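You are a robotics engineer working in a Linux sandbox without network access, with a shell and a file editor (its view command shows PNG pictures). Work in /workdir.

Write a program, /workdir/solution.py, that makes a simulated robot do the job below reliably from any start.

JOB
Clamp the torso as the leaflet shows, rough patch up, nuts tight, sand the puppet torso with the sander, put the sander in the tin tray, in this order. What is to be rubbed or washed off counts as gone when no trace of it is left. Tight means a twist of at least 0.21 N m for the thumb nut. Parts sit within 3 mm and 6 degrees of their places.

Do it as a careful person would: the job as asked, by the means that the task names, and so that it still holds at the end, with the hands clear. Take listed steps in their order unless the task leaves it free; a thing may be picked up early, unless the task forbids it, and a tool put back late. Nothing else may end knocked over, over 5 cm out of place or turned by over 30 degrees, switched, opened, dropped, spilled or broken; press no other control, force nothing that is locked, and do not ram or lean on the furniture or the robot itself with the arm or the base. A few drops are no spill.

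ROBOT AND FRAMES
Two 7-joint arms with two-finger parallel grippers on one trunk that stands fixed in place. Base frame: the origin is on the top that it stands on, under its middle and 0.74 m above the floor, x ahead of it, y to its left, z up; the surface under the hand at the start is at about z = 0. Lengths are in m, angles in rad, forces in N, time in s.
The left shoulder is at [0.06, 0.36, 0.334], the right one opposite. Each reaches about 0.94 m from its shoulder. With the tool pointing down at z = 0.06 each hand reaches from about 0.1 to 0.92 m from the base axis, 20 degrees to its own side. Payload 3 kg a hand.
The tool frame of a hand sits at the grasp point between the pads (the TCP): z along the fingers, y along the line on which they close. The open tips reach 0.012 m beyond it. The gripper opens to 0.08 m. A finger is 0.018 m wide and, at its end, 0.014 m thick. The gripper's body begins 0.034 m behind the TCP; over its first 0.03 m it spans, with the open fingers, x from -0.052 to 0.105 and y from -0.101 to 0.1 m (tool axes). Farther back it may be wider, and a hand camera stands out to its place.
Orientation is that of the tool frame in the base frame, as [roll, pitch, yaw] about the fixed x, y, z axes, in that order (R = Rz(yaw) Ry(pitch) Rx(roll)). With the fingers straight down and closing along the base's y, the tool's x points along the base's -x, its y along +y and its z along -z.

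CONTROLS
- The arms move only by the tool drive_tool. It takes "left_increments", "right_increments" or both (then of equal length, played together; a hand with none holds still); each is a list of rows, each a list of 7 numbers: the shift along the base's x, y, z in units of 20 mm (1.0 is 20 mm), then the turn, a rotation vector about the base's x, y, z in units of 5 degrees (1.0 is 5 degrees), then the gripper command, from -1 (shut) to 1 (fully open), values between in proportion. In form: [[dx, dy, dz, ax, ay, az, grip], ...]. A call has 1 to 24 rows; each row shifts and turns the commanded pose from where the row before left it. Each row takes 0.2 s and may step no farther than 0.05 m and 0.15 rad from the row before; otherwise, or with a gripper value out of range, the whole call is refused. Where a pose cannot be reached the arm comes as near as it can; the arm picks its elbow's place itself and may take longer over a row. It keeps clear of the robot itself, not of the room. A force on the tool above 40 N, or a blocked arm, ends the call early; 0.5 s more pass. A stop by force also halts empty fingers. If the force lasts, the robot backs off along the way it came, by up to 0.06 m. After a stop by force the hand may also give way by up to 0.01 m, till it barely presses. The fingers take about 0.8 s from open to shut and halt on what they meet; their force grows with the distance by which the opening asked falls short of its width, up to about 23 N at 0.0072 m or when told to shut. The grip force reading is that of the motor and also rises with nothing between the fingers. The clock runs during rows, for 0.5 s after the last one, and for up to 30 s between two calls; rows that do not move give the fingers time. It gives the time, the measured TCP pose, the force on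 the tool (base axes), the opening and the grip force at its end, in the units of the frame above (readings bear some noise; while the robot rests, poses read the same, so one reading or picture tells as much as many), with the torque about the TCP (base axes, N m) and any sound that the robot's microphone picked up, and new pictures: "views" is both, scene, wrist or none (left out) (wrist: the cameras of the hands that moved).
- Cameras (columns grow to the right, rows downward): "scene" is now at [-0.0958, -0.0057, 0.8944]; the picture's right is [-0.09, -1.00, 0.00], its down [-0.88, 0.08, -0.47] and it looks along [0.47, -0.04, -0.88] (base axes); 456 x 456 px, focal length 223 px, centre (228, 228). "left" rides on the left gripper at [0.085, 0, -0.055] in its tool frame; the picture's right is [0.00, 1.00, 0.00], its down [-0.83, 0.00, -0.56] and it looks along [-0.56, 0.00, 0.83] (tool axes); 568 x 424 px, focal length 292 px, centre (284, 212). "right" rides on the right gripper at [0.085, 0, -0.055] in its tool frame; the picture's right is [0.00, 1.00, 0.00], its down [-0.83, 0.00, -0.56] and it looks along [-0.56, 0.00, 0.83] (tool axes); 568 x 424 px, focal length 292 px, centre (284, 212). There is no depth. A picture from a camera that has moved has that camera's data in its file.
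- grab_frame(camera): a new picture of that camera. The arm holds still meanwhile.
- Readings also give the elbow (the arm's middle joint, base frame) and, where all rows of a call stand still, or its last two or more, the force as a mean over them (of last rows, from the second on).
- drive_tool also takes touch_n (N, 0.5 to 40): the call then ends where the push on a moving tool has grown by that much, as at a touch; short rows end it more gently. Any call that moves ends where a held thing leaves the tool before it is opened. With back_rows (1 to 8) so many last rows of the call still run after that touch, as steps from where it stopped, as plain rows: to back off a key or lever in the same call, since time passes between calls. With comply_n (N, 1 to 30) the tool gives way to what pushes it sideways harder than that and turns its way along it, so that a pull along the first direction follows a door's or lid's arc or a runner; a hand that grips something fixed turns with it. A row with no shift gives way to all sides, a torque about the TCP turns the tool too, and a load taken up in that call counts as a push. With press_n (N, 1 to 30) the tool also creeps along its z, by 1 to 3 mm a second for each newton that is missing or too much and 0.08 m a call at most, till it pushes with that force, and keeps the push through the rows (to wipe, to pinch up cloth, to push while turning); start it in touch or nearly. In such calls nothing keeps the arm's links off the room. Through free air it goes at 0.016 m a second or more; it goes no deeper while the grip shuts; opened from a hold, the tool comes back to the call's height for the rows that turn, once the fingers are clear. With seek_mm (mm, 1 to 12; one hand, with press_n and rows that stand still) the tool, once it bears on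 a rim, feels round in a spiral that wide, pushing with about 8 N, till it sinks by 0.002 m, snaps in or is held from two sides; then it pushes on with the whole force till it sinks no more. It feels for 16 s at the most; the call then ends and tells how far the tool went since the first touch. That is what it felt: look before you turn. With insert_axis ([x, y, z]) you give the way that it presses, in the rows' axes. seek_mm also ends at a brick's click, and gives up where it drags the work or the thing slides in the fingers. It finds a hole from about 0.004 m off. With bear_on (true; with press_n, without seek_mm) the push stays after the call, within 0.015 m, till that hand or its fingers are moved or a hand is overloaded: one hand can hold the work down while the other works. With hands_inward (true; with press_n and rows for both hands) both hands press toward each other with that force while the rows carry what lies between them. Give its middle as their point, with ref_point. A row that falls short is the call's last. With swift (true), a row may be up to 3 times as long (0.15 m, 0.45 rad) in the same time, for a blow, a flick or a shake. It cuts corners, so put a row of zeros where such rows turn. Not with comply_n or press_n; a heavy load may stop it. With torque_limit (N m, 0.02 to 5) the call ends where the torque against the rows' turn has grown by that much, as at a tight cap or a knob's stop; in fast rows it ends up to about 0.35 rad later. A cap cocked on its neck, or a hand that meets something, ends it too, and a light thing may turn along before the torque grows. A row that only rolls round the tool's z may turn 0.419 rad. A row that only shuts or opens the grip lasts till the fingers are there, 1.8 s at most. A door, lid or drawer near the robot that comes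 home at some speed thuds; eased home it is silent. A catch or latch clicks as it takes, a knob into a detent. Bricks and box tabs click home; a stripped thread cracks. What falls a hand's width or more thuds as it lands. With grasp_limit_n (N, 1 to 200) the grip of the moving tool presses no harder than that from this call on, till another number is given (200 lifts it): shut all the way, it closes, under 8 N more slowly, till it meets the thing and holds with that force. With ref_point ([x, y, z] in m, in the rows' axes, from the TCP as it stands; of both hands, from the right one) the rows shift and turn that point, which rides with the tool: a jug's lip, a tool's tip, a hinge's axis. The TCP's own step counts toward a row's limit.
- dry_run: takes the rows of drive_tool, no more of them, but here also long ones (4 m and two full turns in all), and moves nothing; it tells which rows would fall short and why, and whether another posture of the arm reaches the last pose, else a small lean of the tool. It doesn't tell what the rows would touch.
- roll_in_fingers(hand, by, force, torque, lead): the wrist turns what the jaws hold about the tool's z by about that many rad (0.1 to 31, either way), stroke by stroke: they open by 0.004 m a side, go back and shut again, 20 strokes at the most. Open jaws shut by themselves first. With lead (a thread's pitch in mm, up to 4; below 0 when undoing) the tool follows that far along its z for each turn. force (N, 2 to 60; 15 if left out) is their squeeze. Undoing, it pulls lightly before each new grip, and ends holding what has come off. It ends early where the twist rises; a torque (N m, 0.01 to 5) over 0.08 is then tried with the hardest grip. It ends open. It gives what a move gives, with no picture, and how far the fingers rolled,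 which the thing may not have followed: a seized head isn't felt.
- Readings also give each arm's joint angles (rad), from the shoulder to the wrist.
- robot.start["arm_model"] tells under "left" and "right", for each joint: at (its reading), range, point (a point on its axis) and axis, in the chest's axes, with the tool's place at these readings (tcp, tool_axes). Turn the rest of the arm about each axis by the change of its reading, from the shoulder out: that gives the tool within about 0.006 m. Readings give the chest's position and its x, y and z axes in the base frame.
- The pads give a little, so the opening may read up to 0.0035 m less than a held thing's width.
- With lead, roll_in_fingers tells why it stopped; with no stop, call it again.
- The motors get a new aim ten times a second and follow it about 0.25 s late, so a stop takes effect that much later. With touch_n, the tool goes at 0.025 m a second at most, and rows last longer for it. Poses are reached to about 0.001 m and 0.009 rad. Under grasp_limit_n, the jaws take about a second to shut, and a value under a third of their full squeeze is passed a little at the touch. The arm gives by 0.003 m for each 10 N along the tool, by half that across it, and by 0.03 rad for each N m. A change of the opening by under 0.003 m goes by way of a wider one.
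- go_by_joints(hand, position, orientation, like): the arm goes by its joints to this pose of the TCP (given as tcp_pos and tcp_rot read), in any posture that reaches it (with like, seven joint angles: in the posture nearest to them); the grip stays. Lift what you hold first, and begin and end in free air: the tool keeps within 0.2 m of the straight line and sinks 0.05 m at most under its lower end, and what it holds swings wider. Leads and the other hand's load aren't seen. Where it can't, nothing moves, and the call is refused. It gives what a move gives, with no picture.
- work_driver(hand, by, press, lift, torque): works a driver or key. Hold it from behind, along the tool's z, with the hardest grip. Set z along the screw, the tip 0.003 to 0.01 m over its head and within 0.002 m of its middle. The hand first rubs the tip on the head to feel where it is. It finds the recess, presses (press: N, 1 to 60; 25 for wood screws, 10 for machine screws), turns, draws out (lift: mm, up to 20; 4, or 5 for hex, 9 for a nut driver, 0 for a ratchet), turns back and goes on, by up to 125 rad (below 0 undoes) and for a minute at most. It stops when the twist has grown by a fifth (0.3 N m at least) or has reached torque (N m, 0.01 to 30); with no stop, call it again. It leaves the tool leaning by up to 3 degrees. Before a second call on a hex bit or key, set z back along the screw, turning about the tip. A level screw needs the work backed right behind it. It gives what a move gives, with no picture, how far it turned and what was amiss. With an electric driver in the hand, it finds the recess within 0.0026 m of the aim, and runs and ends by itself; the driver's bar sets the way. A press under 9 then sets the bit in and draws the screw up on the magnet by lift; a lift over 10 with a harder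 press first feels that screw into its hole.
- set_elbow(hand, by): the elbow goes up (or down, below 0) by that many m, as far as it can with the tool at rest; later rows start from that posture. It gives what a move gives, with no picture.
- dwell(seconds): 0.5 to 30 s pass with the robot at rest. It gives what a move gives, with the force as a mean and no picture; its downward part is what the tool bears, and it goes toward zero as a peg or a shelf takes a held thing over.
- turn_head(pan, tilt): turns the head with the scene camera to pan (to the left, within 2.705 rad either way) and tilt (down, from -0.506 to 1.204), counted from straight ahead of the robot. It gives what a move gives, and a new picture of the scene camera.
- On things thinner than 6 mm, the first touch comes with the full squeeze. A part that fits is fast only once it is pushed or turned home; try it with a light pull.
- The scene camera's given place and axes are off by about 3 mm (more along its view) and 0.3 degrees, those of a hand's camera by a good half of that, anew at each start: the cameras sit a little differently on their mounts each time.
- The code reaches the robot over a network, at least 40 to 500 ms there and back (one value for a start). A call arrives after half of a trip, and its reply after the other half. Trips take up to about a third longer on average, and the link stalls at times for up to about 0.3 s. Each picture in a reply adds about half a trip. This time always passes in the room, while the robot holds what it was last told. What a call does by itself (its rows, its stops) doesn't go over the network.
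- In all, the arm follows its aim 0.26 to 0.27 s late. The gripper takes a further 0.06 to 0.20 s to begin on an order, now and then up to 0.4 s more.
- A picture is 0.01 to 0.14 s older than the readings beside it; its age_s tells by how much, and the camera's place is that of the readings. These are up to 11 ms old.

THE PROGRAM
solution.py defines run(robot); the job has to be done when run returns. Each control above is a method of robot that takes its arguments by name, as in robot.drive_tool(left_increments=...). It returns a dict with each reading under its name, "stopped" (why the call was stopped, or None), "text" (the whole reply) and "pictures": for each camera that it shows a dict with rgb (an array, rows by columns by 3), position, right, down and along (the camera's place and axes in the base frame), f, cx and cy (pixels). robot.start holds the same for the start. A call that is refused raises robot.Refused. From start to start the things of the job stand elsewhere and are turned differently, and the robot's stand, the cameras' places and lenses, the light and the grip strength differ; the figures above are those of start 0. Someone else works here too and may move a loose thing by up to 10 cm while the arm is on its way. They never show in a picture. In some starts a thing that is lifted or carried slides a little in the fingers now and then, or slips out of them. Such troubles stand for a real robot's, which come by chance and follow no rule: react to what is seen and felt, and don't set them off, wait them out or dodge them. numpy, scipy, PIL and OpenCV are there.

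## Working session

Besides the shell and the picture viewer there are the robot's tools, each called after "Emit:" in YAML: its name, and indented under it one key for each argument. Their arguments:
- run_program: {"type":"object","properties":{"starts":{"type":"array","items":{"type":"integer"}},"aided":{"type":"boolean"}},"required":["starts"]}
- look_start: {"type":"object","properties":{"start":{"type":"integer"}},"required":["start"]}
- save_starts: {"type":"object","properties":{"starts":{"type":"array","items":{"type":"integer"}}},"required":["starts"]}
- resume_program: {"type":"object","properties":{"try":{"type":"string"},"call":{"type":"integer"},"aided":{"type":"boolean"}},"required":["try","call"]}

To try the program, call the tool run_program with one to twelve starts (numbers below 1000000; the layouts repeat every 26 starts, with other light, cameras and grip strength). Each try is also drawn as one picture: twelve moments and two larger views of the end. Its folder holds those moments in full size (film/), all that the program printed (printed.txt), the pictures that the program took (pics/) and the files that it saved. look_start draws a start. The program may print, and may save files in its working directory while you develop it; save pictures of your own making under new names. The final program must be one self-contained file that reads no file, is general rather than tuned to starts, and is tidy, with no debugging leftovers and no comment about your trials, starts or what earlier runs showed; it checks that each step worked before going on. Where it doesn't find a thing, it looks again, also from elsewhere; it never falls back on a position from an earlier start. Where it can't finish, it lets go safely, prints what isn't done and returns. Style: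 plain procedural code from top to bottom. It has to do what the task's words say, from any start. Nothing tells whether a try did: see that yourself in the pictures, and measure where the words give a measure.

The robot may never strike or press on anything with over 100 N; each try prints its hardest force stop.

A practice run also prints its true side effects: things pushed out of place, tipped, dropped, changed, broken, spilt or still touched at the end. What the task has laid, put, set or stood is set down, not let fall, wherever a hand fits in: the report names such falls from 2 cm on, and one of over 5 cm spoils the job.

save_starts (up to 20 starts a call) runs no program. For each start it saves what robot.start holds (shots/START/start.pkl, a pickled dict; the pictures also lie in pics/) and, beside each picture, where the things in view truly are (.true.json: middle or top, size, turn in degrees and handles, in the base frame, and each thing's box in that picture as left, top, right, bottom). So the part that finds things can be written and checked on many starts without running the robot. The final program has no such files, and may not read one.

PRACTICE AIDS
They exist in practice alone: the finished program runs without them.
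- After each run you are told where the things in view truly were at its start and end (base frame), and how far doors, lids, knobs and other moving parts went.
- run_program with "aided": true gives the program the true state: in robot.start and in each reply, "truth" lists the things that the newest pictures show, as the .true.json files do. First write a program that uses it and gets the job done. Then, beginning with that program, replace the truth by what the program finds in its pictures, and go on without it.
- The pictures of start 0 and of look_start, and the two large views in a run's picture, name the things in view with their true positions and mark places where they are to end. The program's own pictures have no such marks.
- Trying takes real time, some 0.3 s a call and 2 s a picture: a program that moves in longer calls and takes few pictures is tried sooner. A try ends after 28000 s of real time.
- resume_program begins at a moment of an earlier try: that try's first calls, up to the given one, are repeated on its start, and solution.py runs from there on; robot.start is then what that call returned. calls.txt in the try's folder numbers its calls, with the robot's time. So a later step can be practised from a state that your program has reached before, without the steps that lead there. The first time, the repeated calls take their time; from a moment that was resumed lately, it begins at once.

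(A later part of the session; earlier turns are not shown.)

```bash
cd /workdir && cat dev/p45_see.py dev/p50_grasp.py
```

```text
# ---------------------------------------------------------------- finding things in pictures

# Colours against that of the bench, as logarithms of red over green and of green over blue, and their spreads.
TINTS = dict(bench=(0, 0, 0.07, 0.1), jig=(0.035, -0.06, 0.045, 0.05), cradle=(0.18, 0.12, 0.065, 0.11), sander=(0.115, 0.135, 0.06, 0.08),
             bar=(-0.65, -0.02, 0.33, 0.3), nut=(-0.14, -0.27, 0.13, 0.15), tray=(-0.14, -0.26, 0.1, 0.12),
             torso=(-0.025, 0.015, 0.06, 0.07), rest=(-0.025, 0.015, 0.06, 0.07), paper=(0.29, -0.21, 0.12, 0.12))
FLAT = (0.01, 0.01, 0, 0, 0, 0.1)
TILTED = (0.01, 0.01, 0.006, 0.1, 0.1, 0.1)
SEEN, CLEARLY_SEEN = 0.6, 0.75
TURNED_OVER = pose(turn=(np.pi, 0, 0))


def likeness(view, kind):
    """For each pixel, from 0 to 1, how much it has the colour of that kind of thing."""
    def nearness(tint, red, green, red_spread, green_spread):
        return np.exp(-(((tint - [red, green]) / [red_spread, green_spread]) ** 2).sum(-1) ** 2).astype(np.float32)

    logs = np.log(cv2.GaussianBlur(view['rgb'].astype(np.float32), (0, 0), 0.7) + 4)
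    tint, bench = -np.diff(logs), np.array([0.19, 0.34])
    for _ in range(3):
        bench = np.average(tint[::4, ::4], (0, 1), np.dstack([nearness(tint[::4, ::4], *bench, 0.08, 0.1) + 1e-9] * 2))
    like = nearness(tint - bench, *TINTS[kind])
    if kind in ('nut', 'torso', 'rest'):
        wood = nearness(tint - bench, *TINTS['bench']) + 1e-3
        span = int(0.25 * view['f'] / camera_pose(view)[2, 3]) | 1
        brighter = logs[..., 1] - cv2.blur(wood * logs[..., 1], (span, span)) / cv2.blur(wood, (span, span))
        like *= np.clip(0.8 - 4 * brighter if kind == 'nut' else 0.1 + 3.5 * brighter, 0, 1)
    return like


def top_view(view, image, frame, xs, ys):
    """The image laid out on the bench, on a grid in the frame's axes: rows along x, columns along y."""
    grid = np.stack([*np.meshgrid(xs, ys, indexing='ij'), np.zeros((len(xs), len(ys)))], -1)
    return cv2.remap(image, project(view, apply(frame, grid)).astype(np.float32), None, cv2.INTER_LINEAR)


def find_bench(view):
    """The bench's edges as (point, inward normal): the far one, then the right, the near and the left one."""
    grid = np.arange(-1.3, 1.3, 0.005)
    wood = ndimage.binary_opening(top_view(view, likeness(view, 'bench'), np.eye(4), grid, grid) > 0.3, iterations=2)
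    labels = ndimage.label(wood)[0]
    bench = labels == np.bincount(labels[wood], minlength=2).argmax()
    if bench.sum() < 8000:
        return None
    rim = grid[np.argwhere(bench & ~ndimage.binary_erosion(bench))]
    best, edges = 0, None
    for angle in np.arange(-0.5, np.pi / 2 - 0.5, 0.004):
        normals = -np.array([(np.cos(a), np.sin(a), 0) for a in angle - np.arange(4) * np.pi / 2])
        depths = normals[:, :2] @ rim.T
        levels = depths.min(1, keepdims=True) + np.arange(0, 0.05, 0.002)
        votes = np.exp(-((depths[:, None] - levels[..., None]) / 0.005) ** 2).sum(2)
        if votes.max(1).sum() > best:
            best, edges = votes.max(1).sum(), list(zip(levels[range(4), votes.argmax(1), None] * normals, normals))
    return edges


def find_leaflet(view):
    """The leaflet stands against the far wall; its pose is that of the middle of its lower edge."""
    point, normal = state['edges'][0]
    frame = flat_pose(*point, np.arctan2(normal[0], -normal[1]))
    xs, ys = np.arange(-1, 1, 0.005), np.arange(-0.35, 0, 0.005)
    wood = top_view(view, likeness(view, 'bench'), frame, xs, ys)
    along = ndimage.uniform_filter1d(wood, 84, 0)
    score = np.roll(along, 3, 1) - np.roll(along, -3, 1) + np.roll(np.roll(wood, 47, 0) + np.roll(wood, -47, 0), -3, 1) / 4
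    i, j = np.unravel_index(score[:, 3:-3].argmax(), score[:, 3:-3].shape)
    T, share = fit(SHAPES['leaflet'], frame @ pose((xs[i], ys[j + 3], 0)), [view], (0.03, 0.03, 0, 0, 0, 0.1))
    return T if share > 0.35 else None


def others_than(name):
    """Shapes and poses of all the other known things."""
    poses = {**state['things'], **{key: tool_pose(hand) @ in_hand for hand, (key, in_hand) in state['held'].items()}}
    return [(shape_of(key), T) for key, T in poses.items() if key != name]


def room_around(points, names):
    """How far each row of points stays from the named things."""
    room = np.full(len(points), 1.0)
    for name in names:
        local = apply(inverse(state['things'][name]), points)
        for low, high in shape_of(name)['boxes']:
            room = np.minimum(room, np.maximum(low - local, local - high).max(2).min(1))
    return room


def on_open_bench(view, points):
    """Which points lie over the bench, hidden neither by the leaflet nor by the robot."""
    eye = camera_pose(view)[:3, 3]
    good = in_sight(view, points, [(SHAPES['leaflet'], state['leaflet'])])
    for point, normal in state['edges']:
        good &= (points - point) @ normal > 0.01
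    balls = [MAST_BALLS]
    for hand in HANDS:
        centres, radii = arm_balls(hand, view['postures'][hand])
        balls.append(np.c_[centres[0], 0.8 * radii][:6 if hand == view['camera'] else None])
    balls = np.vstack(balls)
    balls = balls[np.linalg.norm(balls[:, :3] - eye, axis=1) > 0.15]
    rays = (points - eye)[:, None]
    nearest = np.clip((rays * (balls[:, :3] - eye)).sum(2) / (rays ** 2).sum(2), 0, 1)
    return good & (np.linalg.norm(eye + nearest[..., None] * rays - balls[:, :3], axis=2) > balls[:, 3]).all(1)


def surface_points(shape, count=120):
    """Points just within the shape's surface, and points on a level ring round it."""
    random = state['random']
    corners = shape['vertices'][shape['faces']]
    areas = np.linalg.norm(np.cross(corners[:, 1] - corners[:, 0], corners[:, 2] - corners[:, 0]), axis=1)
    faces = random.choice(len(areas), count, p=areas / areas.sum())
    inside = (corners[faces] * random.dirichlet(np.ones(3), count)[..., None]).sum(1) - 0.001 * shape['normals'][faces]
    angle = np.linspace(0, 2 * np.pi, 400, endpoint=False)
    ways = np.stack([np.cos(angle), np.sin(angle), 0 * angle], 1)
    rim = shape['vertices'][(ways @ shape['vertices'].T).argmax(1)] * [1, 1, 0] + 0.008 * ways + inside.mean(0) * UP
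    run = np.r_[0, np.cumsum(np.linalg.norm(np.diff(rim, axis=0), axis=1))]
    return inside, np.stack([np.interp(np.linspace(0, run[-1], count // 2), run, values) for values in rim.T], 1)


def colour_score(view, like, points, poses):
    """How fully the colour fills the thing at each pose, less how much it reaches beyond it."""
    inside, around = (sample(like, project(view, apply(poses, group))).mean(1) for group in points)
    return inside - around


def likely_poses(name, view, like, points):
    """A few distinct poses, lying on the bench, that suit the colours in the view."""
    random = state['random']
    height = 0.005 if name == 'torso' else 0.0
    pixels = np.argwhere(ndimage.grey_erosion(like, 3) > 0.35)[:, ::-1]
    if not len(pixels):
        return []
    spots = point_at_height(view, random.choice(pixels, 6000), height + points[0][:, 2].mean())
    beneath = ('jig', 'tray', 'rest') if name in state['disturbed'] else {'torso': ['rest'], 'rest': ['torso']}.get(name, ())
    solid_things = state['things'].keys() - {name, *beneath}
    spots = spots[on_open_bench(view, spots) & (room_around(spots[:, None] * [1, 1, 0] + 0.004 * UP, solid_things) > 0.002)]
    places = np.c_[spots[:, :2], random.uniform(-np.pi, np.pi, len(spots))]
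    size = np.linalg.norm(points[1], axis=1).max()
    for spread, kept in ((0.008, 24), (0.005, 12), (0.003, 8), (0.0015, 6), (0, 5)):
        if not len(places):
            return []
        poses = np.tile(pose((0, 0, height)), (len(places), 1, 1))
        poses[:, :2, 3], poses[:, :3, :3] = places[:, :2], Rotation.from_rotvec(places[:, 2:] * UP).as_matrix()
        score, best = colour_score(view, like, points, poses), []
        while len(best) < kept and score.max() > 0.1:
            best.append(score.argmax())
            score[np.linalg.norm(poses[:, :2, [0, 3]] - poses[best[-1], :2][:, [0, 3]], axis=1) @ [size, 1] < 0.4 * size] = 0
        places = (places[best] + random.normal(0, 1, (80, len(best), 3)) * [spread, spread, spread / size]).reshape(-1, 3)
    return poses[best]


def chest_points(torso, step=0.5):
    x, y = np.meshgrid(np.arange(0, 50, step), np.arange(-29, 29, step), indexing='ij')
    half = np.interp(x, *np.array(TORSO_STATIONS).T)
    z = 0.6 * half * np.maximum(0, 1 - np.abs(y / half) ** 3) ** (1 / 3)
    return apply(torso, np.stack([x, y, z], -1) / 1000)


def rough_area(view, torso):
    """The area of the dark specks on the torso's chest, in square millimetres."""
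    chest = cv2.GaussianBlur(sample(view['tones'], project(view, chest_points(torso))).mean(2), (0, 0), 1.5)
    dips = np.minimum(ndimage.grey_closing(chest, (17, 1)), ndimage.grey_closing(chest, (1, 17))) - chest
    return np.count_nonzero(dips[10:-10, 10:-10] > 0.03) / 4


def sole_redness(view, sander):
    """How red the view is where it should show the sander's paper."""
    points = apply(sander, [(x, y, 0.0007) for x in np.linspace(-0.0205, 0.0205, 9) for y in np.linspace(-0.034, 0.034, 15)])
    points = points[in_sight(view, points, [(SHAPES['sander'], sander)])]
    return (sample(view['tones'], project(view, points)) @ [1, -2, 1]).mean() if len(points) else -0.1


def is_other_way_round(name, view, T):
    """The sander and the torso keep their outlines when turned over, but the paper and the patch give it away."""
    if name == 'sander':
        return sole_redness(view, T) < sole_redness(view, T @ pose((0, 0, 0.0315)) @ TURNED_OVER)
    if name != 'torso' or abs(T[2, 2]) < 0.7:
        return False
    face_up = T if T[2, 2] > 0 else T @ TURNED_OVER
    if in_sight(view, chest_points(face_up, 5)[2:-1, 2:-1].reshape(-1, 3)).all():
        return (rough_area(view, face_up) > 40) != (T[2, 2] > 0)
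    return name not in state['things'] or state['things'][name][2, 2] * T[2, 2] < 0


def search_lie(name, view, like, lie, freedom, hints):
    """Looks for the thing as it lies in one way. Returns how well it was seen, from 0 to 1, and its pose."""
    shape = moved(shape_of(name), lie)
    points = surface_points(shape)
    others = [(shape_of(key), tool_pose(hand) @ in_hand) for hand, (key, in_hand) in state['held'].items()]
    if name == 'rest' and 'torso' in state['things']:
        others.append((SHAPES['torso'], state['things']['torso']))

    def rate(T):
        reach = max(3, 0.009 * view['f'] / np.linalg.norm(camera_pose(view)[:3, 3] - T[:3, 3]))
        T, share = fit(shape, T, [view], freedom, np.geomspace(reach, 1.5, 7), others)
        if name in state['disturbed'] and is_other_way_round(name, view, T @ lie):
            share *= 0.7
        colour = colour_score(view, like, points, T[None])[0]
        return share * min(1, colour / 0.4) * min(1, 0.15 + on_open_bench(view, apply(T, points[0])).mean()), T

    best = max(map(rate, [*likely_poses(name, view, like, points), *hints]), key=lambda result: result[0], default=(0, np.eye(4)))
    if 0.3 < best[0] < 0.9:
        nudges = [flat_pose(*nudge) for nudge in ((0.013, 0, 0, 0), (-0.013, 0, 0, 0), (0, 0.013, 0, 0), (0, -0.013, 0, 0), (0, 0, 0, np.pi))]
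        best = max([best, *(rate(best[1] @ nudge) for nudge in nudges)], key=lambda result: result[0])
    return best[0], best[1] @ lie


def search(name, view, expected=None):
    """Looks for the thing anywhere in the view. Returns how well it was seen, from 0 to 1, and its pose.

    A part that has been disturbed is looked for in all its lies, and then also aslant on top of something.
    """
    like = likeness(view, kind_of(name))
    if name not in state['disturbed']:
        upright, freedom = (lying(name), TILTED) if name == 'torso' else (np.eye(4), FLAT)
        return search_lie(name, view, like, upright, freedom, [] if expected is None else [expected @ inverse(upright)])
    if name == 'sander':
        like = np.maximum(like, likeness(view, 'paper'))
    hints = [] if expected is None else [expected @ inverse(lying(name, lie_of(name, expected)[0]))]
    for freedom in (TILTED,) if name == 'torso' else (FLAT, TILTED):
        found = [search_lie(name, view, like, lying(name, lie[0]), freedom, hints) for lie in LIES[kind_of(name)]]
        best = max(found, key=lambda result: result[0])
        if best[0] > CLEARLY_SEEN:
            break
    return best


# ---------------------------------------------------------------- grasps

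# Width between the fingers (mm), and the places (mm), headings (degrees) and penalties of the holds for working with a part.
# The shallow hold near one end lets the palm pass over the studs.
WORKING_HOLDS = dict(
    cradle=(26, [((0, 36 * end, 36), 90 * end * way, 0.75 * (1 - way)) for end in (1, -1) for way in (1, -1)]),
    bar=(26, [((0, 36 * end, 27), 90 * end * way, 0.75 * (1 - way)) for end in (1, -1) for way in (1, -1)]),
    torso=(58, [((-23, 0, 7), 0, 0), ((-23, 0, 7), 180, 1)]),
    nut=(30, [((0, 0, 14), heading, 0) for heading in range(0, 360, 60)]),
    sander=(42, [((0, 0, 21), heading, 0) for heading in (90, -90)]))
# How far (degrees) the hand may be askew and tilted sideways when it fetches a part out of a tight spot.
PLAY = dict(cradle=(42, 8), bar=(42, 10), torso=(22, 14), nut=(30, 0), sander=(30, 10))
HAND_BOXES = np.array([[(-21, -101, -100), (21, 101, -34)], [(-53, -18, -80), (-20, 18, -41)],
                       [(20, -19, -90), (106, 19, -47)], [(-55, -55, -250), (55, 55, -100)]]) / 1000
BODY_POINTS = np.array([(x, y, z) for xs, ys, z in ((range(-20, 21, 10), range(-100, 101, 10), -34),
                                                    (range(-52, -20, 11), range(-18, 19, 9), -41),
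                                                    (range(69, 106, 9), range(-18, 19, 9), -47)) for x in xs for y in ys]) / 1000


def working_grasps(name, leans=(0,)):
    """The tool's poses in the part's frame, the openings to come with and the penalties."""
    width, holds = WORKING_HOLDS[kind_of(name)]
    tools = np.array([tool_down(np.array(spot) / 1000, np.radians(heading), lean) for spot, heading, _ in holds for lean in leans])
    return tools, np.full(len(tools), width / 1000 + 0.018), np.array([hold[2] + abs(lean) for hold in holds for lean in leans], float)


def room_between(tools, width, other_tool, other_width):
    """The room between a hand at each of the tool poses and the other hand, as they come to hold the same part."""
    def boxes(width):
        fingers = [np.sort([(-0.0105, side * width / 2, low), (0.0105, side * (width / 2 + thick), high)], 0)
                   for side in (1, -1) for low, high, thick in ((-0.034, -0.01, 0.035), (-0.01, 0.012, 0.027))]
        return np.concatenate([HAND_BOXES, fingers]) - [[0, 0, 0.05], [0, 0, 0]]

    def gaps(fixed, moving, T):
        halves = np.ptp(moving, axis=1) / 2 @ np.abs(T[:, :3, :3]).transpose(0, 2, 1)
        apart = np.abs(apply(T, moving.mean(1))[:, None] - fixed.mean(1)[:, None])
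        return (apart - halves[:, None] - np.ptp(fixed, axis=1)[:, None] / 2).max(3)

    own, others, T = boxes(width), boxes(other_width), inverse(other_tool) @ tools
    return np.maximum(gaps(others, own, T), gaps(own, others, inverse(T)).transpose(0, 2, 1)).min((1, 2))


def handing_costs(name, tools, width):
    """The grasps by which the other hand could take the part over, and their costs: a row for each, a column for each tool."""
    _, headings, upright_width, first, last = LIES[kind_of(name)][0]
    spot = np.array([last[0], last[1], (first[2] + last[2]) / 2]) / 1000
    grasps = inverse(lying(name)) @ [tool_down(spot * (1, side, 1), np.radians(heading), lean)
                                     for side in (1, -1) for heading in headings for lean in (0, -0.3, 0.3)]
    room = np.array([room_between(tools, width, grasp, upright_width / 1000) for grasp in grasps])
    return grasps, np.where(room < 0.002, np.inf, 6 * np.maximum(0, 1 - room / 0.025) + 10 * grasps[:, 2, 2:3] + 10)


def fetching_grasps(name, count=2500):
    """Like working_grasps, with the hand askew and leaning in all sorts of ways. On a toppled part they leave room for the other hand."""
    turn, headings, width, first, last = lie_of(name, state['things'][name])
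    (most_skew, most_tilt), random = PLAY[kind_of(name)], state['random']
    skew, lean, tilt = np.radians(random.uniform([-most_skew, -50, -most_tilt], [most_skew, 25, most_tilt], (count, 3))).T
    heading = np.radians(random.choice(headings, count)) + skew
    spots = random.uniform(first, last, (count, 3)) * random.choice([(1, 1, 1), (1, -1, 1)], count) / 1000
    tools = inverse(lying(name, turn)) @ [pose(spots[i], (0, 0, heading[i])) @ pose(turn=(tilt[i], 0, 0)) @ tool_down((0, 0, 0), 0, lean[i])
                                          for i in range(count)]
    openings = np.minimum(0.08, (width + 20 * np.abs(np.sin(skew))) / np.cos(skew) / 1000 + 0.018)
    penalties = 3 * np.abs(skew) + 1.5 * np.abs(lean) + 7 * np.abs(tilt)
    if any(turn):
        penalties += handing_costs(name, np.array([squared_up(name, tool) for tool in tools]), width / 1000)[1].min(0)
    return tools, openings, penalties


def crowding(name, tools, openings):
    """A cost for how near the hand comes to the table and to the things on it when it takes the named one."""
    body = apply(tools, BODY_POINTS)
    fingers = np.array([(x, side * y, z, side) for x in (-0.01, 0.01) for side in (1, -1)
                        for y, z in ((0, 0.012), (0.015, 0.012), (0.022, -0.013))])
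    fingers = apply(tools, fingers[:, :3] + openings[:, None, None] / 2 * fingers[:, 3:] * [0, 1, 0])
    room = np.minimum(room_around(body, state['things']), body[:, :, 2].min(1) - 0.005)
    beside = np.minimum(room_around(fingers, [key for key in state['things'] if key != name]), fingers[:, :, 2].min(1) + 0.004)
    cost = 3 * np.maximum(0, 1 - room / 0.01) ** 2 + 3 * np.maximum(0, 1 - beside / 0.005) ** 2
    return np.where(room < 0.003, np.inf, cost)


def hand_tightness(hand, tools):
    return tightness(*ball_clearances(hand, apply(tools, HAND_BALLS[:, :3]), HAND_BALLS[:, 3]))


def approach(tool):
    return [backed(tool, SAFE_HEIGHT + 0.01), tool]


def rate_grasps(hand, name, grasps):
    """The cost of taking the part by each of the grasps; only the most promising ones are worked out."""
    tools, openings, penalties = grasps
    tools = state['things'][name] @ tools
    penalties = penalties + np.maximum(crowding(name, tools, openings), crowding(name, tools @ pose((0, 0, -0.03)), openings))
    for failed in state['failed grasps']:
        penalties += 8 * (np.linalg.norm((tools - failed)[:, :3] * [0.05, 0.05, 0.05, 1], axis=(1, 2)) < 0.025)
    guess = penalties + hand_tightness(hand, tools)
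    cost = np.full(len(tools), np.inf)
    for count, jitter in ((40, 2.5), (120, 8)):
        tried = [i for i in np.argsort(guess + state['random'].uniform(0, jitter, len(tools)))[:count] if np.isfinite(guess[i])]
        if tried and cost.min() > 6:
            cost[tried] = penalties[tried] + postures(hand, [approach(T) for T in tools[tried]])[1].min(1)
            guess[tried] = np.inf
    return cost


def carrying_route(name, goal, grasp):
    """Tool poses from a safe height down to where the part is at the goal."""
    lowest = apply(goal, shape_of(name)['vertices'])[:, 2].min()
    return [raised(goal @ grasp, max(0.03, SAFE_HEIGHT + 0.005 - lowest)), goal @ grasp]


def rate_goals(hand, name, tools, goals):
    """For each grasp, the cost of bringing the part to the easiest of the goals."""
    routes = [carrying_route(name, goal, tool) for tool in tools for goal in goals]
    return postures(hand, routes)[1].reshape(len(tools), -1).min(1)


def best_grasp(name, grasps, goal_lists=()):
    """The cheapest grasp with which one goal of each list is reached: (cost, hand, tool in the part's frame, opening)."""
    choices = []
    for hand in HANDS:
        cost = rate_grasps(hand, name, grasps)
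        for goals, most in zip(goal_lists, (np.inf, 3.0)):
            fit_ones = np.isfinite(cost)
            if fit_ones.any():
                cost[fit_ones] += np.minimum(most, rate_goals(hand, name, grasps[0][fit_ones], goals))
        choices.append((cost.min(), hand, grasps[0][cost.argmin()], grasps[1][cost.argmin()]))
    return min(choices, key=lambda choice: choice[0])


def squared_up(name, tool):
    """The tool's pose in the part's frame once the jaws have centred the part and turned it flat to their pads."""
    sides = np.vstack([working_grasps(name)[0][:, :3, 1], np.eye(3), -np.eye(3)])
    side, middle = sides[(sides @ tool[:3, 1]).argmax()], UP * shape_of(name)['vertices'][:, 2].max() / 2 * (name != 'torso')
    turn = Rotation.align_vectors([side], [tool[:3, 1]])[0].as_rotvec()
    return pose(tool[:3, 3] - side * (side @ (tool[:3, 3] - middle)), turn) @ pose(turn=turn_of(tool))
```

```bash
cd /workdir && cat dev/p60_look.py dev/p70_handle.py
```

```text
# ---------------------------------------------------------------- looking round

# Places over the bench to look down on: x and y in the leaflet's frame, and the camera's distance.
VIEWPOINTS = np.array([(0, -0.25, 0.42), (-0.33, -0.17, 0.42), (0.28, -0.2, 0.42), (0.1, -0.42, 0.32), (-0.2, -0.42, 0.32),
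                       (0.14, -0.13, 0.32), (-0.14, -0.13, 0.32), (0.38, -0.02, 0.32), (0.38, -0.35, 0.32),
                       (-0.42, 0.02, 0.32), (-0.46, -0.35, 0.32)])


def look(robot, camera):
    keep(robot.dwell(seconds=0.5))
    return make_view(robot.grab_frame(camera=camera), camera)


def look_down_on(robot, point, distance, hands=HANDS, facing=None, lean=0.4):
    """A view of the point from whichever hand can get above it, or None."""
    turns = np.arange(-6, 6) * np.pi / 6
    penalties = np.abs(np.sin(turns)) if facing is None else 4 * np.abs(turns)
    yaws = turns + (yaw_of(state['leaflet']) + np.pi / 2 if facing is None else facing)
    routes = [[viewing_pose(point, distance, yaw, lean)] for yaw in yaws]
    for hand in by_ease(state['held'] or hands, routes):
        if begin_route(robot, hand, routes, penalties) is not None:
            return look(robot, hand)
    return None


def survey_room(robot):
    """Finds the bench, the walls along its far and right edges, and the leaflet."""
    view = make_view(robot.start, 'scene')
    for pan, tilt in ((0, 1.1), (-0.4, 1.0), (0.4, 1.0), (0, 0.8)):
        state['edges'] = find_bench(view)
        state['leaflet'] = find_leaflet(view) if state['edges'] else None
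        if state['leaflet'] is not None:
            return
        view = make_view(keep(robot.turn_head(pan=pan, tilt=tilt)), 'scene')
    raise Setback('the bench with the leaflet was not found')


def find(robot, names):
    """Looks over the bench from one place after another till the named things are found."""
    points = apply(state['leaflet'], VIEWPOINTS * [1, 1, 0])
    stops = list(zip(points, VIEWPOINTS[:, 2]))
    if len(names) == 1 and names[0] in state['last places']:
        last = state['last places'][names[0]] * [1, 1, 0]
        stops = [(last, 0.36), *sorted(stops, key=lambda stop: np.linalg.norm(stop[0] - last))]
    views, scores = [], dict.fromkeys(names, 0.0)
    for number, stop in enumerate(stops):
        views.append(look_down_on(robot, *stop))
        if len(names) > 1 and number < 2:
            continue
        for name in names:
            for view in views:
                score, T = search(name, view) if view and scores[name] < 0.9 else (0, None)
                if score > max(SEEN, scores[name]):
                    scores[name], state['things'][name] = score, T
        views = []
        if min(score for name, score in scores.items() if name != 'rest') > (CLEARLY_SEEN if number < 4 else SEEN):
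            return
    raise Setback('not found: ' + ', '.join(name for name in names if name not in state['things']))


def forget(name):
    state['last places'][name] = state['things'].pop(name)[:3, 3]
    if kind_of(name) in LIES:
        state['disturbed'].add(name)


def calibrate(robot, hand):
    """Works out from three views of the jig how the hand's camera sits on its mount."""
    jig, facing = state['things']['jig'], yaw_of(state['leaflet']) + np.pi / 2
    views = [look_down_on(robot, apply(jig, (-0.01, 0, 0.03)), 0.25, [hand], facing + turn, lean)
             for turn, lean in ((-1.0, 0.15), (0, 0.3), (1.0, 0.15))]
    views = [view for view in views if view]
    if views:
        jig, share = fit(SHAPES['jig'], jig, views, FLAT, others=others_than('jig'), camera_freedom=[0.002] * 3 + [0.004] * 3)
        if share > SEEN:
            state['things']['jig'] = jig
            state['calibrated'].add(hand)


def equivalents(name, T):
    """The poses in which the part looks the same."""
    count = SYMMETRY[kind_of(name)]
    return [T @ flat_pose(0, 0, 0, 2 * np.pi * k / count) for k in range(count)]


def is_near(A, B, distance, angle):
    return np.all(np.array(gap_between(A, B)) < (distance, angle))


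def look_again(name, view):
    """Finds the thing anew in a view from close by. Returns whether it is about where it was."""
    expected = state['things'][name]
    score, T = search(name, view, expected)
    if score < 0.5:
        forget(name)
        return False
    same_way_up = [twin for twin in equivalents(name, T) if twin[2, :3] @ T[2, :3] > 0.6]
    state['things'][name] = min(same_way_up, key=lambda T: gap_between(T, expected)[1])
    return is_near(state['things'][name], expected, 0.012, 0.2)


def measure_nut(hand, view):
    """Finds how far the held nut has slid along its axis; sideways the grasp tells more than the picture does."""
    name, in_hand = state['held'][hand]
    expected, small = view['tool'] @ in_hand, shrunk(view, 2)
    starts = [expected @ flat_pose(0, 0, z, yaw) for z in (0, -0.005, 0.005, -0.01, 0.01) for yaw in (0, 0.35, -0.35)]
    fits = [fit(SHAPES['nut'], start, [small], (0.001, 0.001, 0.004, 0, 0, 0.3), (6, 4, 3, 2, 1.5)) for start in starts]
    T, share = max(fits, key=lambda result: result[1])
    slid = (inverse(expected) @ T)[2, 3]
    if share > SEEN and abs(slid) > 0.0015:
        state['held'][hand] = name, in_hand @ pose((0, 0, slid))
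    return share > 0.4


def measure_load(hand, view):
    """Finds how the held part sits in the fingers, where it may have slid and swung. Returns whether it was seen."""
    name, in_hand = state['held'][hand]
    if kind_of(name) == 'nut':
        return measure_nut(hand, view)
    shape, freedom, small = shape_of(name), (0.004, 0.004, 0.004, 0.1, 0.1, 0.1), shrunk(view, 4)
    expected, fits = view['tool'] @ in_hand, []
    for shifts, turns, enough in (([0], [0], 0.93), ((-0.01, -0.005, 0, 0.005, 0.01), (-0.3, -0.1, 0.1, 0.3), 0.85),
                                  ((-0.015, 0, 0.015), (-0.9, -0.7, -0.5, 0, 0.5, 0.7, 0.9), SEEN)):
        slides = [pose((x, 0, z), (0, turn, 0)) for x in shifts for z in {0, shifts[-1] / 2} for turn in turns]
        fits += [fit(shape, view['tool'] @ slid @ in_hand, [small], freedom, (8, 6, 4, 3, 2, 1.5)) for slid in slides]
        fits.sort(key=lambda result: -result[1])
        if fits[0][1] > enough and (len(fits) > 1 or is_near(fits[0][0], expected, 0.002, 0.04)):
            finer = [(*fit(shape, T, [view], freedom, (6, 4, 3, 2, 1.5)), share) for T, share in fits[:10]]
            state['held'][hand] = name, inverse(view['tool']) @ max(finer, key=lambda result: result[1] + result[2])[0]
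            return True
    return False


# ---------------------------------------------------------------- taking things and putting them down

OPEN_BENCH = (0.45, 0)
STAND_OFF = pose((0, 0, -0.13))


def load_pose(hand):
    return tool_pose(hand) @ state['held'][hand][1]


def rise(robot, hand, height, way=raised):
    """Lifts the tool to that height, straight up or backed along its axis."""
    aim = state['aim'][hand]
    if aim[2, 3] < height and slide(robot, hand, way(aim, height - aim[2, 3])):
        keep(robot.dwell(seconds=1.0))
        raise Setback(f'the {hand} hand was stopped on its way up')


def pick_up(robot, hand, name, grasp, opening):
    """Grips the part and lifts it. Returns False if it turns out to lie elsewhere."""
    target = state['things'][name] @ grasp
    if begin_route(robot, hand, [approach(target)]) is None:
        raise Setback(f'the {hand} arm found no way to the {name}')
    set_grip(robot, hand, opening)
    far = look(robot, hand)
    if not look_again(name, far):
        return False
    T = state['things'][name]
    freedom = FLAT if np.allclose(T[2], (0, 0, 1, 0)) else TILTED
    go(robot, hand, backed(T @ grasp, 0.045))
    near = look(robot, hand)
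    now, share = fit(shape_of(name), T, [near], freedom)
    if share < SEEN or not is_near(now, T, 0.005, 0.12):
        forget(name)
    if name not in state['things'] or name in state['disturbed'] and not look_again(name, near):
        rise(robot, hand, target[2, 3] + SAFE_HEIGHT, backed)
        return False
    T = state['things'][name] = fit(shape_of(name), now, [far, near], freedom, (3, 2, 1.5))[0]
    if slide(robot, hand, T @ grasp, 0.005, touch_n=6) and not is_near(tool_pose(hand), T @ grasp, 0.003, 0.1):
        state['failed grasps'].append(T @ grasp)
        raise Setback(f'the hand met something on its way down to the {name}')
    go(robot, hand, T @ grasp)
    set_grip(robot, hand, 0)
    if abs(finger_gap(hand) - lie_of(name, T)[2] / 1000) > 0.012:
        state['failed grasps'].append(T @ grasp)
        raise Setback(f'the fingers did not close on the {name}')
    state['held'][hand] = name, inverse(squared_up(name, inverse(state['things'].pop(name)) @ tool_pose(hand)))
    rise(robot, hand, tool_pose(hand)[2, 3] + SAFE_HEIGHT + 0.005, backed)
    measure_load(hand, look(robot, hand))
    return True


def drag_out(robot, name):
    """Draws a part that no hand can grip towards the open bench with the shut fingertips."""
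    T, random = state['things'][name], state['random']
    points = apply(T, surface_points(shape_of(name), 400)[0])
    shifts = np.array([0.045 * np.array([np.cos(angle), np.sin(angle), 0]) for angle in np.arange(16) * np.pi / 8])
    moved = points + shifts[:, None]
    room = np.minimum(*ball_clearances('left', moved, 0)) + 5 * np.minimum(0.01, room_around(moved, state['things'].keys() - {name, 'rest'}))
    shift = shifts[np.argmax(room - 0.4 * np.linalg.norm(T[:2, 3] + shifts[:, :2] - OPEN_BENCH, axis=1))]
    spots = random.choice(points[points[:, 2] > points[:, 2].max() - 0.003], 1500)
    tools = np.array([tool_down(spot, random.uniform(-np.pi, np.pi), random.uniform(-0.5, 0.4)) @ pose((0, 0, -0.012)) for spot in spots])
    cost = crowding(name, tools, np.zeros(len(tools))) + hand_tightness('left', tools) + 50 * np.linalg.norm(spots - T[:3, 3], axis=1)
    best = np.argsort(cost + random.uniform(0, 3, len(cost)))[:80]
    routes = [[*approach(tool), pose(shift) @ tool] for tool in tools[best]]
    forget(name)
    for hand in by_ease(HANDS, routes):
        number = begin_route(robot, hand, routes, cost[best])
        if number is not None:
            set_grip(robot, hand, 0)
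            go(robot, hand, backed(routes[number][1], 0.02))
            if slide(robot, hand, backed(routes[number][1], -0.008), 0.003, touch_n=2):
                drive(robot, hand, [STILL] * 2 + [(shift / 12, np.zeros(3))] * 12, press_n=4)
            rise(robot, hand, SAFE_HEIGHT + 0.03, backed)
            return
    raise Setback(f'no hand gets at the {name} where it lies')


def meeting_poses(giver, held_by, taken_by, count=80):
    """Poses in the air at which one hand can offer a part to the other, and what they cost the other."""
    random = state['random']
    poses = np.tile(np.eye(4), (20000, 1, 1))
    poses[:, :3, :3] = Rotation.from_quat(random.normal(size=(len(poses), 4))).as_matrix()
    poses[:, :3, 3] = random.uniform((0.3, -0.12, 0.2), (0.58, 0.12, 0.36), (len(poses), 3))
    giving, taking = poses @ held_by, poses @ taken_by
    across = unit(giving[:, :3, 2] - taking[:, :3, 2])[:, 1] * (-1 if giver == 'left' else 1)
    lowest = np.minimum(*(apply(tools, HAND_CORNERS)[:, :, 2].min(1) for tools in (giving, taking)))
    poses = poses[(across > 0.75) & (np.maximum(giving[:, 2, 2], taking[:, 2, 2]) < 0.15) & (lowest > SAFE_HEIGHT)]
    cost = hand_tightness(giver, poses @ held_by) + hand_tightness(other(giver), poses @ taken_by) + 5 * poses[:, 2, 3]
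    best = np.argsort(cost + random.uniform(0, 1, len(cost)))[:count]
    routes = [[T @ taken_by @ STAND_OFF, T @ taken_by] for T in poses[best]]
    return poses[best], postures(other(giver), routes)[1].min(1) + 5 * poses[best, 2, 3]


def hand_over(robot, giver):
    """Passes a part that was picked up toppled to the other hand, which takes it by its upper side. Returns that hand."""
    taker, (name, in_hand) = other(giver), state['held'][giver]
    grasps, cost = handing_costs(name, inverse(in_hand)[None], finger_gap(giver))
    grasp, width = grasps[cost.argmin()], LIES[kind_of(name)][0][2] / 1000
    if not np.isfinite(cost.min()):
        raise Setback(f'there is no room for the other hand on the {name}')
    poses, costs = meeting_poses(giver, inverse(in_hand), grasp)
    if begin_route(robot, giver, [[T @ inverse(in_hand), T @ inverse(in_hand) @ STAND_OFF] for T in poses], costs) is None:
        raise Setback(f'the {giver} arm found no way to offer the {name}')
    if not measure_load(giver, look(robot, giver)):
        raise Setback(f'the {name} is not seen in the fingers as it should be')
    target = load_pose(giver) @ grasp
    q, cost = postures(taker, [[target @ STAND_OFF, target]])
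    if not np.isfinite(cost.min()) or not travel(robot, taker, target @ STAND_OFF, q[0, cost.argmin()]):
        raise Setback(f'the {taker} arm found no way to the {name}')
    set_grip(robot, taker, width + 0.018)
    leaving = taker
    try:
        if slide(robot, taker, target, 0.01, touch_n=5) or not go(robot, taker, target):
            raise Setback(f'the {taker} hand does not get round the {name}')
        set_grip(robot, taker, 0)
        if abs(finger_gap(taker) - width) > 0.012:
            raise Setback(f'the fingers did not close on the {name}')
        state['held'] = {taker: (name, inverse(squared_up(name, inverse(load_pose(giver)) @ tool_pose(taker))))}
        state['working'], leaving = taker, giver
    finally:
        set_grip(robot, leaving, finger_gap(leaving) + 0.014)
        slide(robot, leaving, state['aim'][leaving] @ STAND_OFF)
    return taker


def take(robot, name, grasps, *goal_lists):
    """Takes the part so that it can be brought to its goals, fetching it out of a tight spot first. Returns the hand."""
    fetched = 0
    for _ in range(10):
        if name not in state['things']:
            find(robot, [name])
        toppled = any(lie_of(name, state['things'][name])[0])
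        choice = working = (np.inf, None, None, None) if toppled else best_grasp(name, grasps, goal_lists)
        if working[0] > 4 + 3 * fetched:
            fetching = best_grasp(name, fetching_grasps(name))
            choice = fetching if fetching[0] + 2 + 3 * fetched < working[0] else working
        cost, hand, grasp, opening = choice
        if not np.isfinite(cost):
            drag_out(robot, name)
            continue
        for needed in (other(hand), hand) if toppled else (hand,):
            if needed not in state['calibrated']:
                calibrate(robot, needed)
        if pick_up(robot, hand, name, grasp, opening):
            if choice is working:
                return hand
            set_aside(robot, hand_over(robot, hand) if toppled else hand, grasps, goal_lists)
            fetched += 1
    raise Setback(f'the {name} could not be taken')


def carry(robot, hand, goals, penalties=0.0):
    """Brings the held part over the easiest of the goals. Returns that goal."""
    name, in_hand = state['held'][hand]
    number = begin_route(robot, hand, [carrying_route(name, goal, inverse(in_hand)) for goal in goals], penalties)
    if number is None:
        raise Setback(f'the {hand} arm found no way to bring the {name}')
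    return goals[number]


def bring_to(robot, hand, T):
    """Puts the held part at the pose, through free air close by."""
    if not go(robot, hand, T @ inverse(state['held'][hand][1])):
        keep(robot.dwell(seconds=1.0))
        raise Setback(f'the {hand} hand could not get into place')


def lower(robot, hand, drop, force=4):
    """Lowers the tool gently till it has sunk by drop or bears on something. Returns how far it sank."""
    start = state['aim'][hand]
    slide(robot, hand, raised(start, -drop), 0.003, touch_n=force)
    return start[2, 3] - tool_pose(hand)[2, 3]


def let_go(robot, hand, goal):
    """Leaves the part at the goal: opens the fingers a little and lifts the hand clear."""
    state['things'][state['held'].pop(hand)[0]] = goal
    set_grip(robot, hand, finger_gap(hand) + 0.014)
    rise(robot, hand, max(tool_pose(hand)[2, 3] + 0.06, SAFE_HEIGHT + 0.025))


def set_down(robot, hand, goal):
    """Sets the part, which hangs over the goal, down on it."""
    bring_to(robot, hand, raised(goal, 0.025))
    if lower(robot, hand, 0.035, 3) < 0.015:
        raise Setback('the place to set it down is not free')
    let_go(robot, hand, goal)


def free_places(hand, count=2500):
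    """Poses on the open bench for the held part, the way up that the hold allows and with room for the hand, the better ones first."""
    name, in_hand = state['held'][hand]
    shape, random = shape_of(name), state['random']
    places = random.uniform([0.18, -0.5, -np.pi], [0.68, 0.5, np.pi], (count, 3))
    lie = min((lying(name, lie[0]) for lie in LIES[kind_of(name)]), key=lambda lie: (lie @ inverse(in_hand))[2, 2] - 0.3 * lie[2, 2])
    poses = np.array([flat_pose(x, y, 0, yaw) for x, y, yaw in places]) @ lie
    points = apply(poses, surface_points(shape)[0])
    room = np.minimum(room_around(points * [1, 1, 0], state['things']), np.minimum(*ball_clearances(hand, points, 0.015)))
    for point, normal in state['edges']:
        room = np.minimum(room, ((points - point) @ normal).min(1) - 0.03)
    poses, room = poses[room > 0.012], room[room > 0.012]
    tools = poses @ inverse(in_hand)
    cost = (crowding(name, tools, np.full(len(tools), finger_gap(hand) + 0.014)) + hand_tightness(hand, tools)
            - 40 * np.minimum(room, 0.05) + 4 * np.linalg.norm(poses[:, :2, 3] - OPEN_BENCH, axis=1) + random.uniform(0, 1.5, len(room)))
    return poses[np.argsort(cost)[:min(80, np.isfinite(cost).sum())]]


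def set_aside(robot, hand, grasps=None, goal_lists=()):
    """Sets the held part down on a free place from which it can well be taken again."""
    name, in_hand = state['held'][hand]
    places = free_places(hand)
    if not len(places):
        raise Setback(f'there is no free place for the {name}')
    cost = postures(hand, [carrying_route(name, place, inverse(in_hand)) for place in places])[1].min(1) + np.arange(len(places)) / 40
    best = np.argsort(cost)[:8]
    for i in best:
        state['things'][name] = places[i]
        cost[i] += min(20, best_grasp(name, grasps or working_grasps(name), goal_lists[:1])[0])
        del state['things'][name]
    place = carry(robot, hand, places[best], cost[best])
    measure_load(hand, look(robot, hand))
    set_down(robot, hand, place)


def clear_hands(robot):
    """Brings the working hand up and sets down what it holds."""
    hand = state['working']
    state['aim'][hand] = tool_pose(hand)
    if hand not in state['held'] and state['opening'][hand] == 0:
        set_grip(robot, hand, finger_gap(hand) + 0.014)
    rise(robot, hand, SAFE_HEIGHT + 0.03, raised if hand in state['held'] else backed)
    if hand in state['held']:
        set_aside(robot, hand)


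def let_go_on_the_spot(robot):
    """Lowers what is still held till it bears on something, and leaves it there."""
    for hand in list(state['held']):
        lower(robot, hand, tool_pose(hand)[2, 3], 3)
        let_go(robot, hand, load_pose(hand))
```

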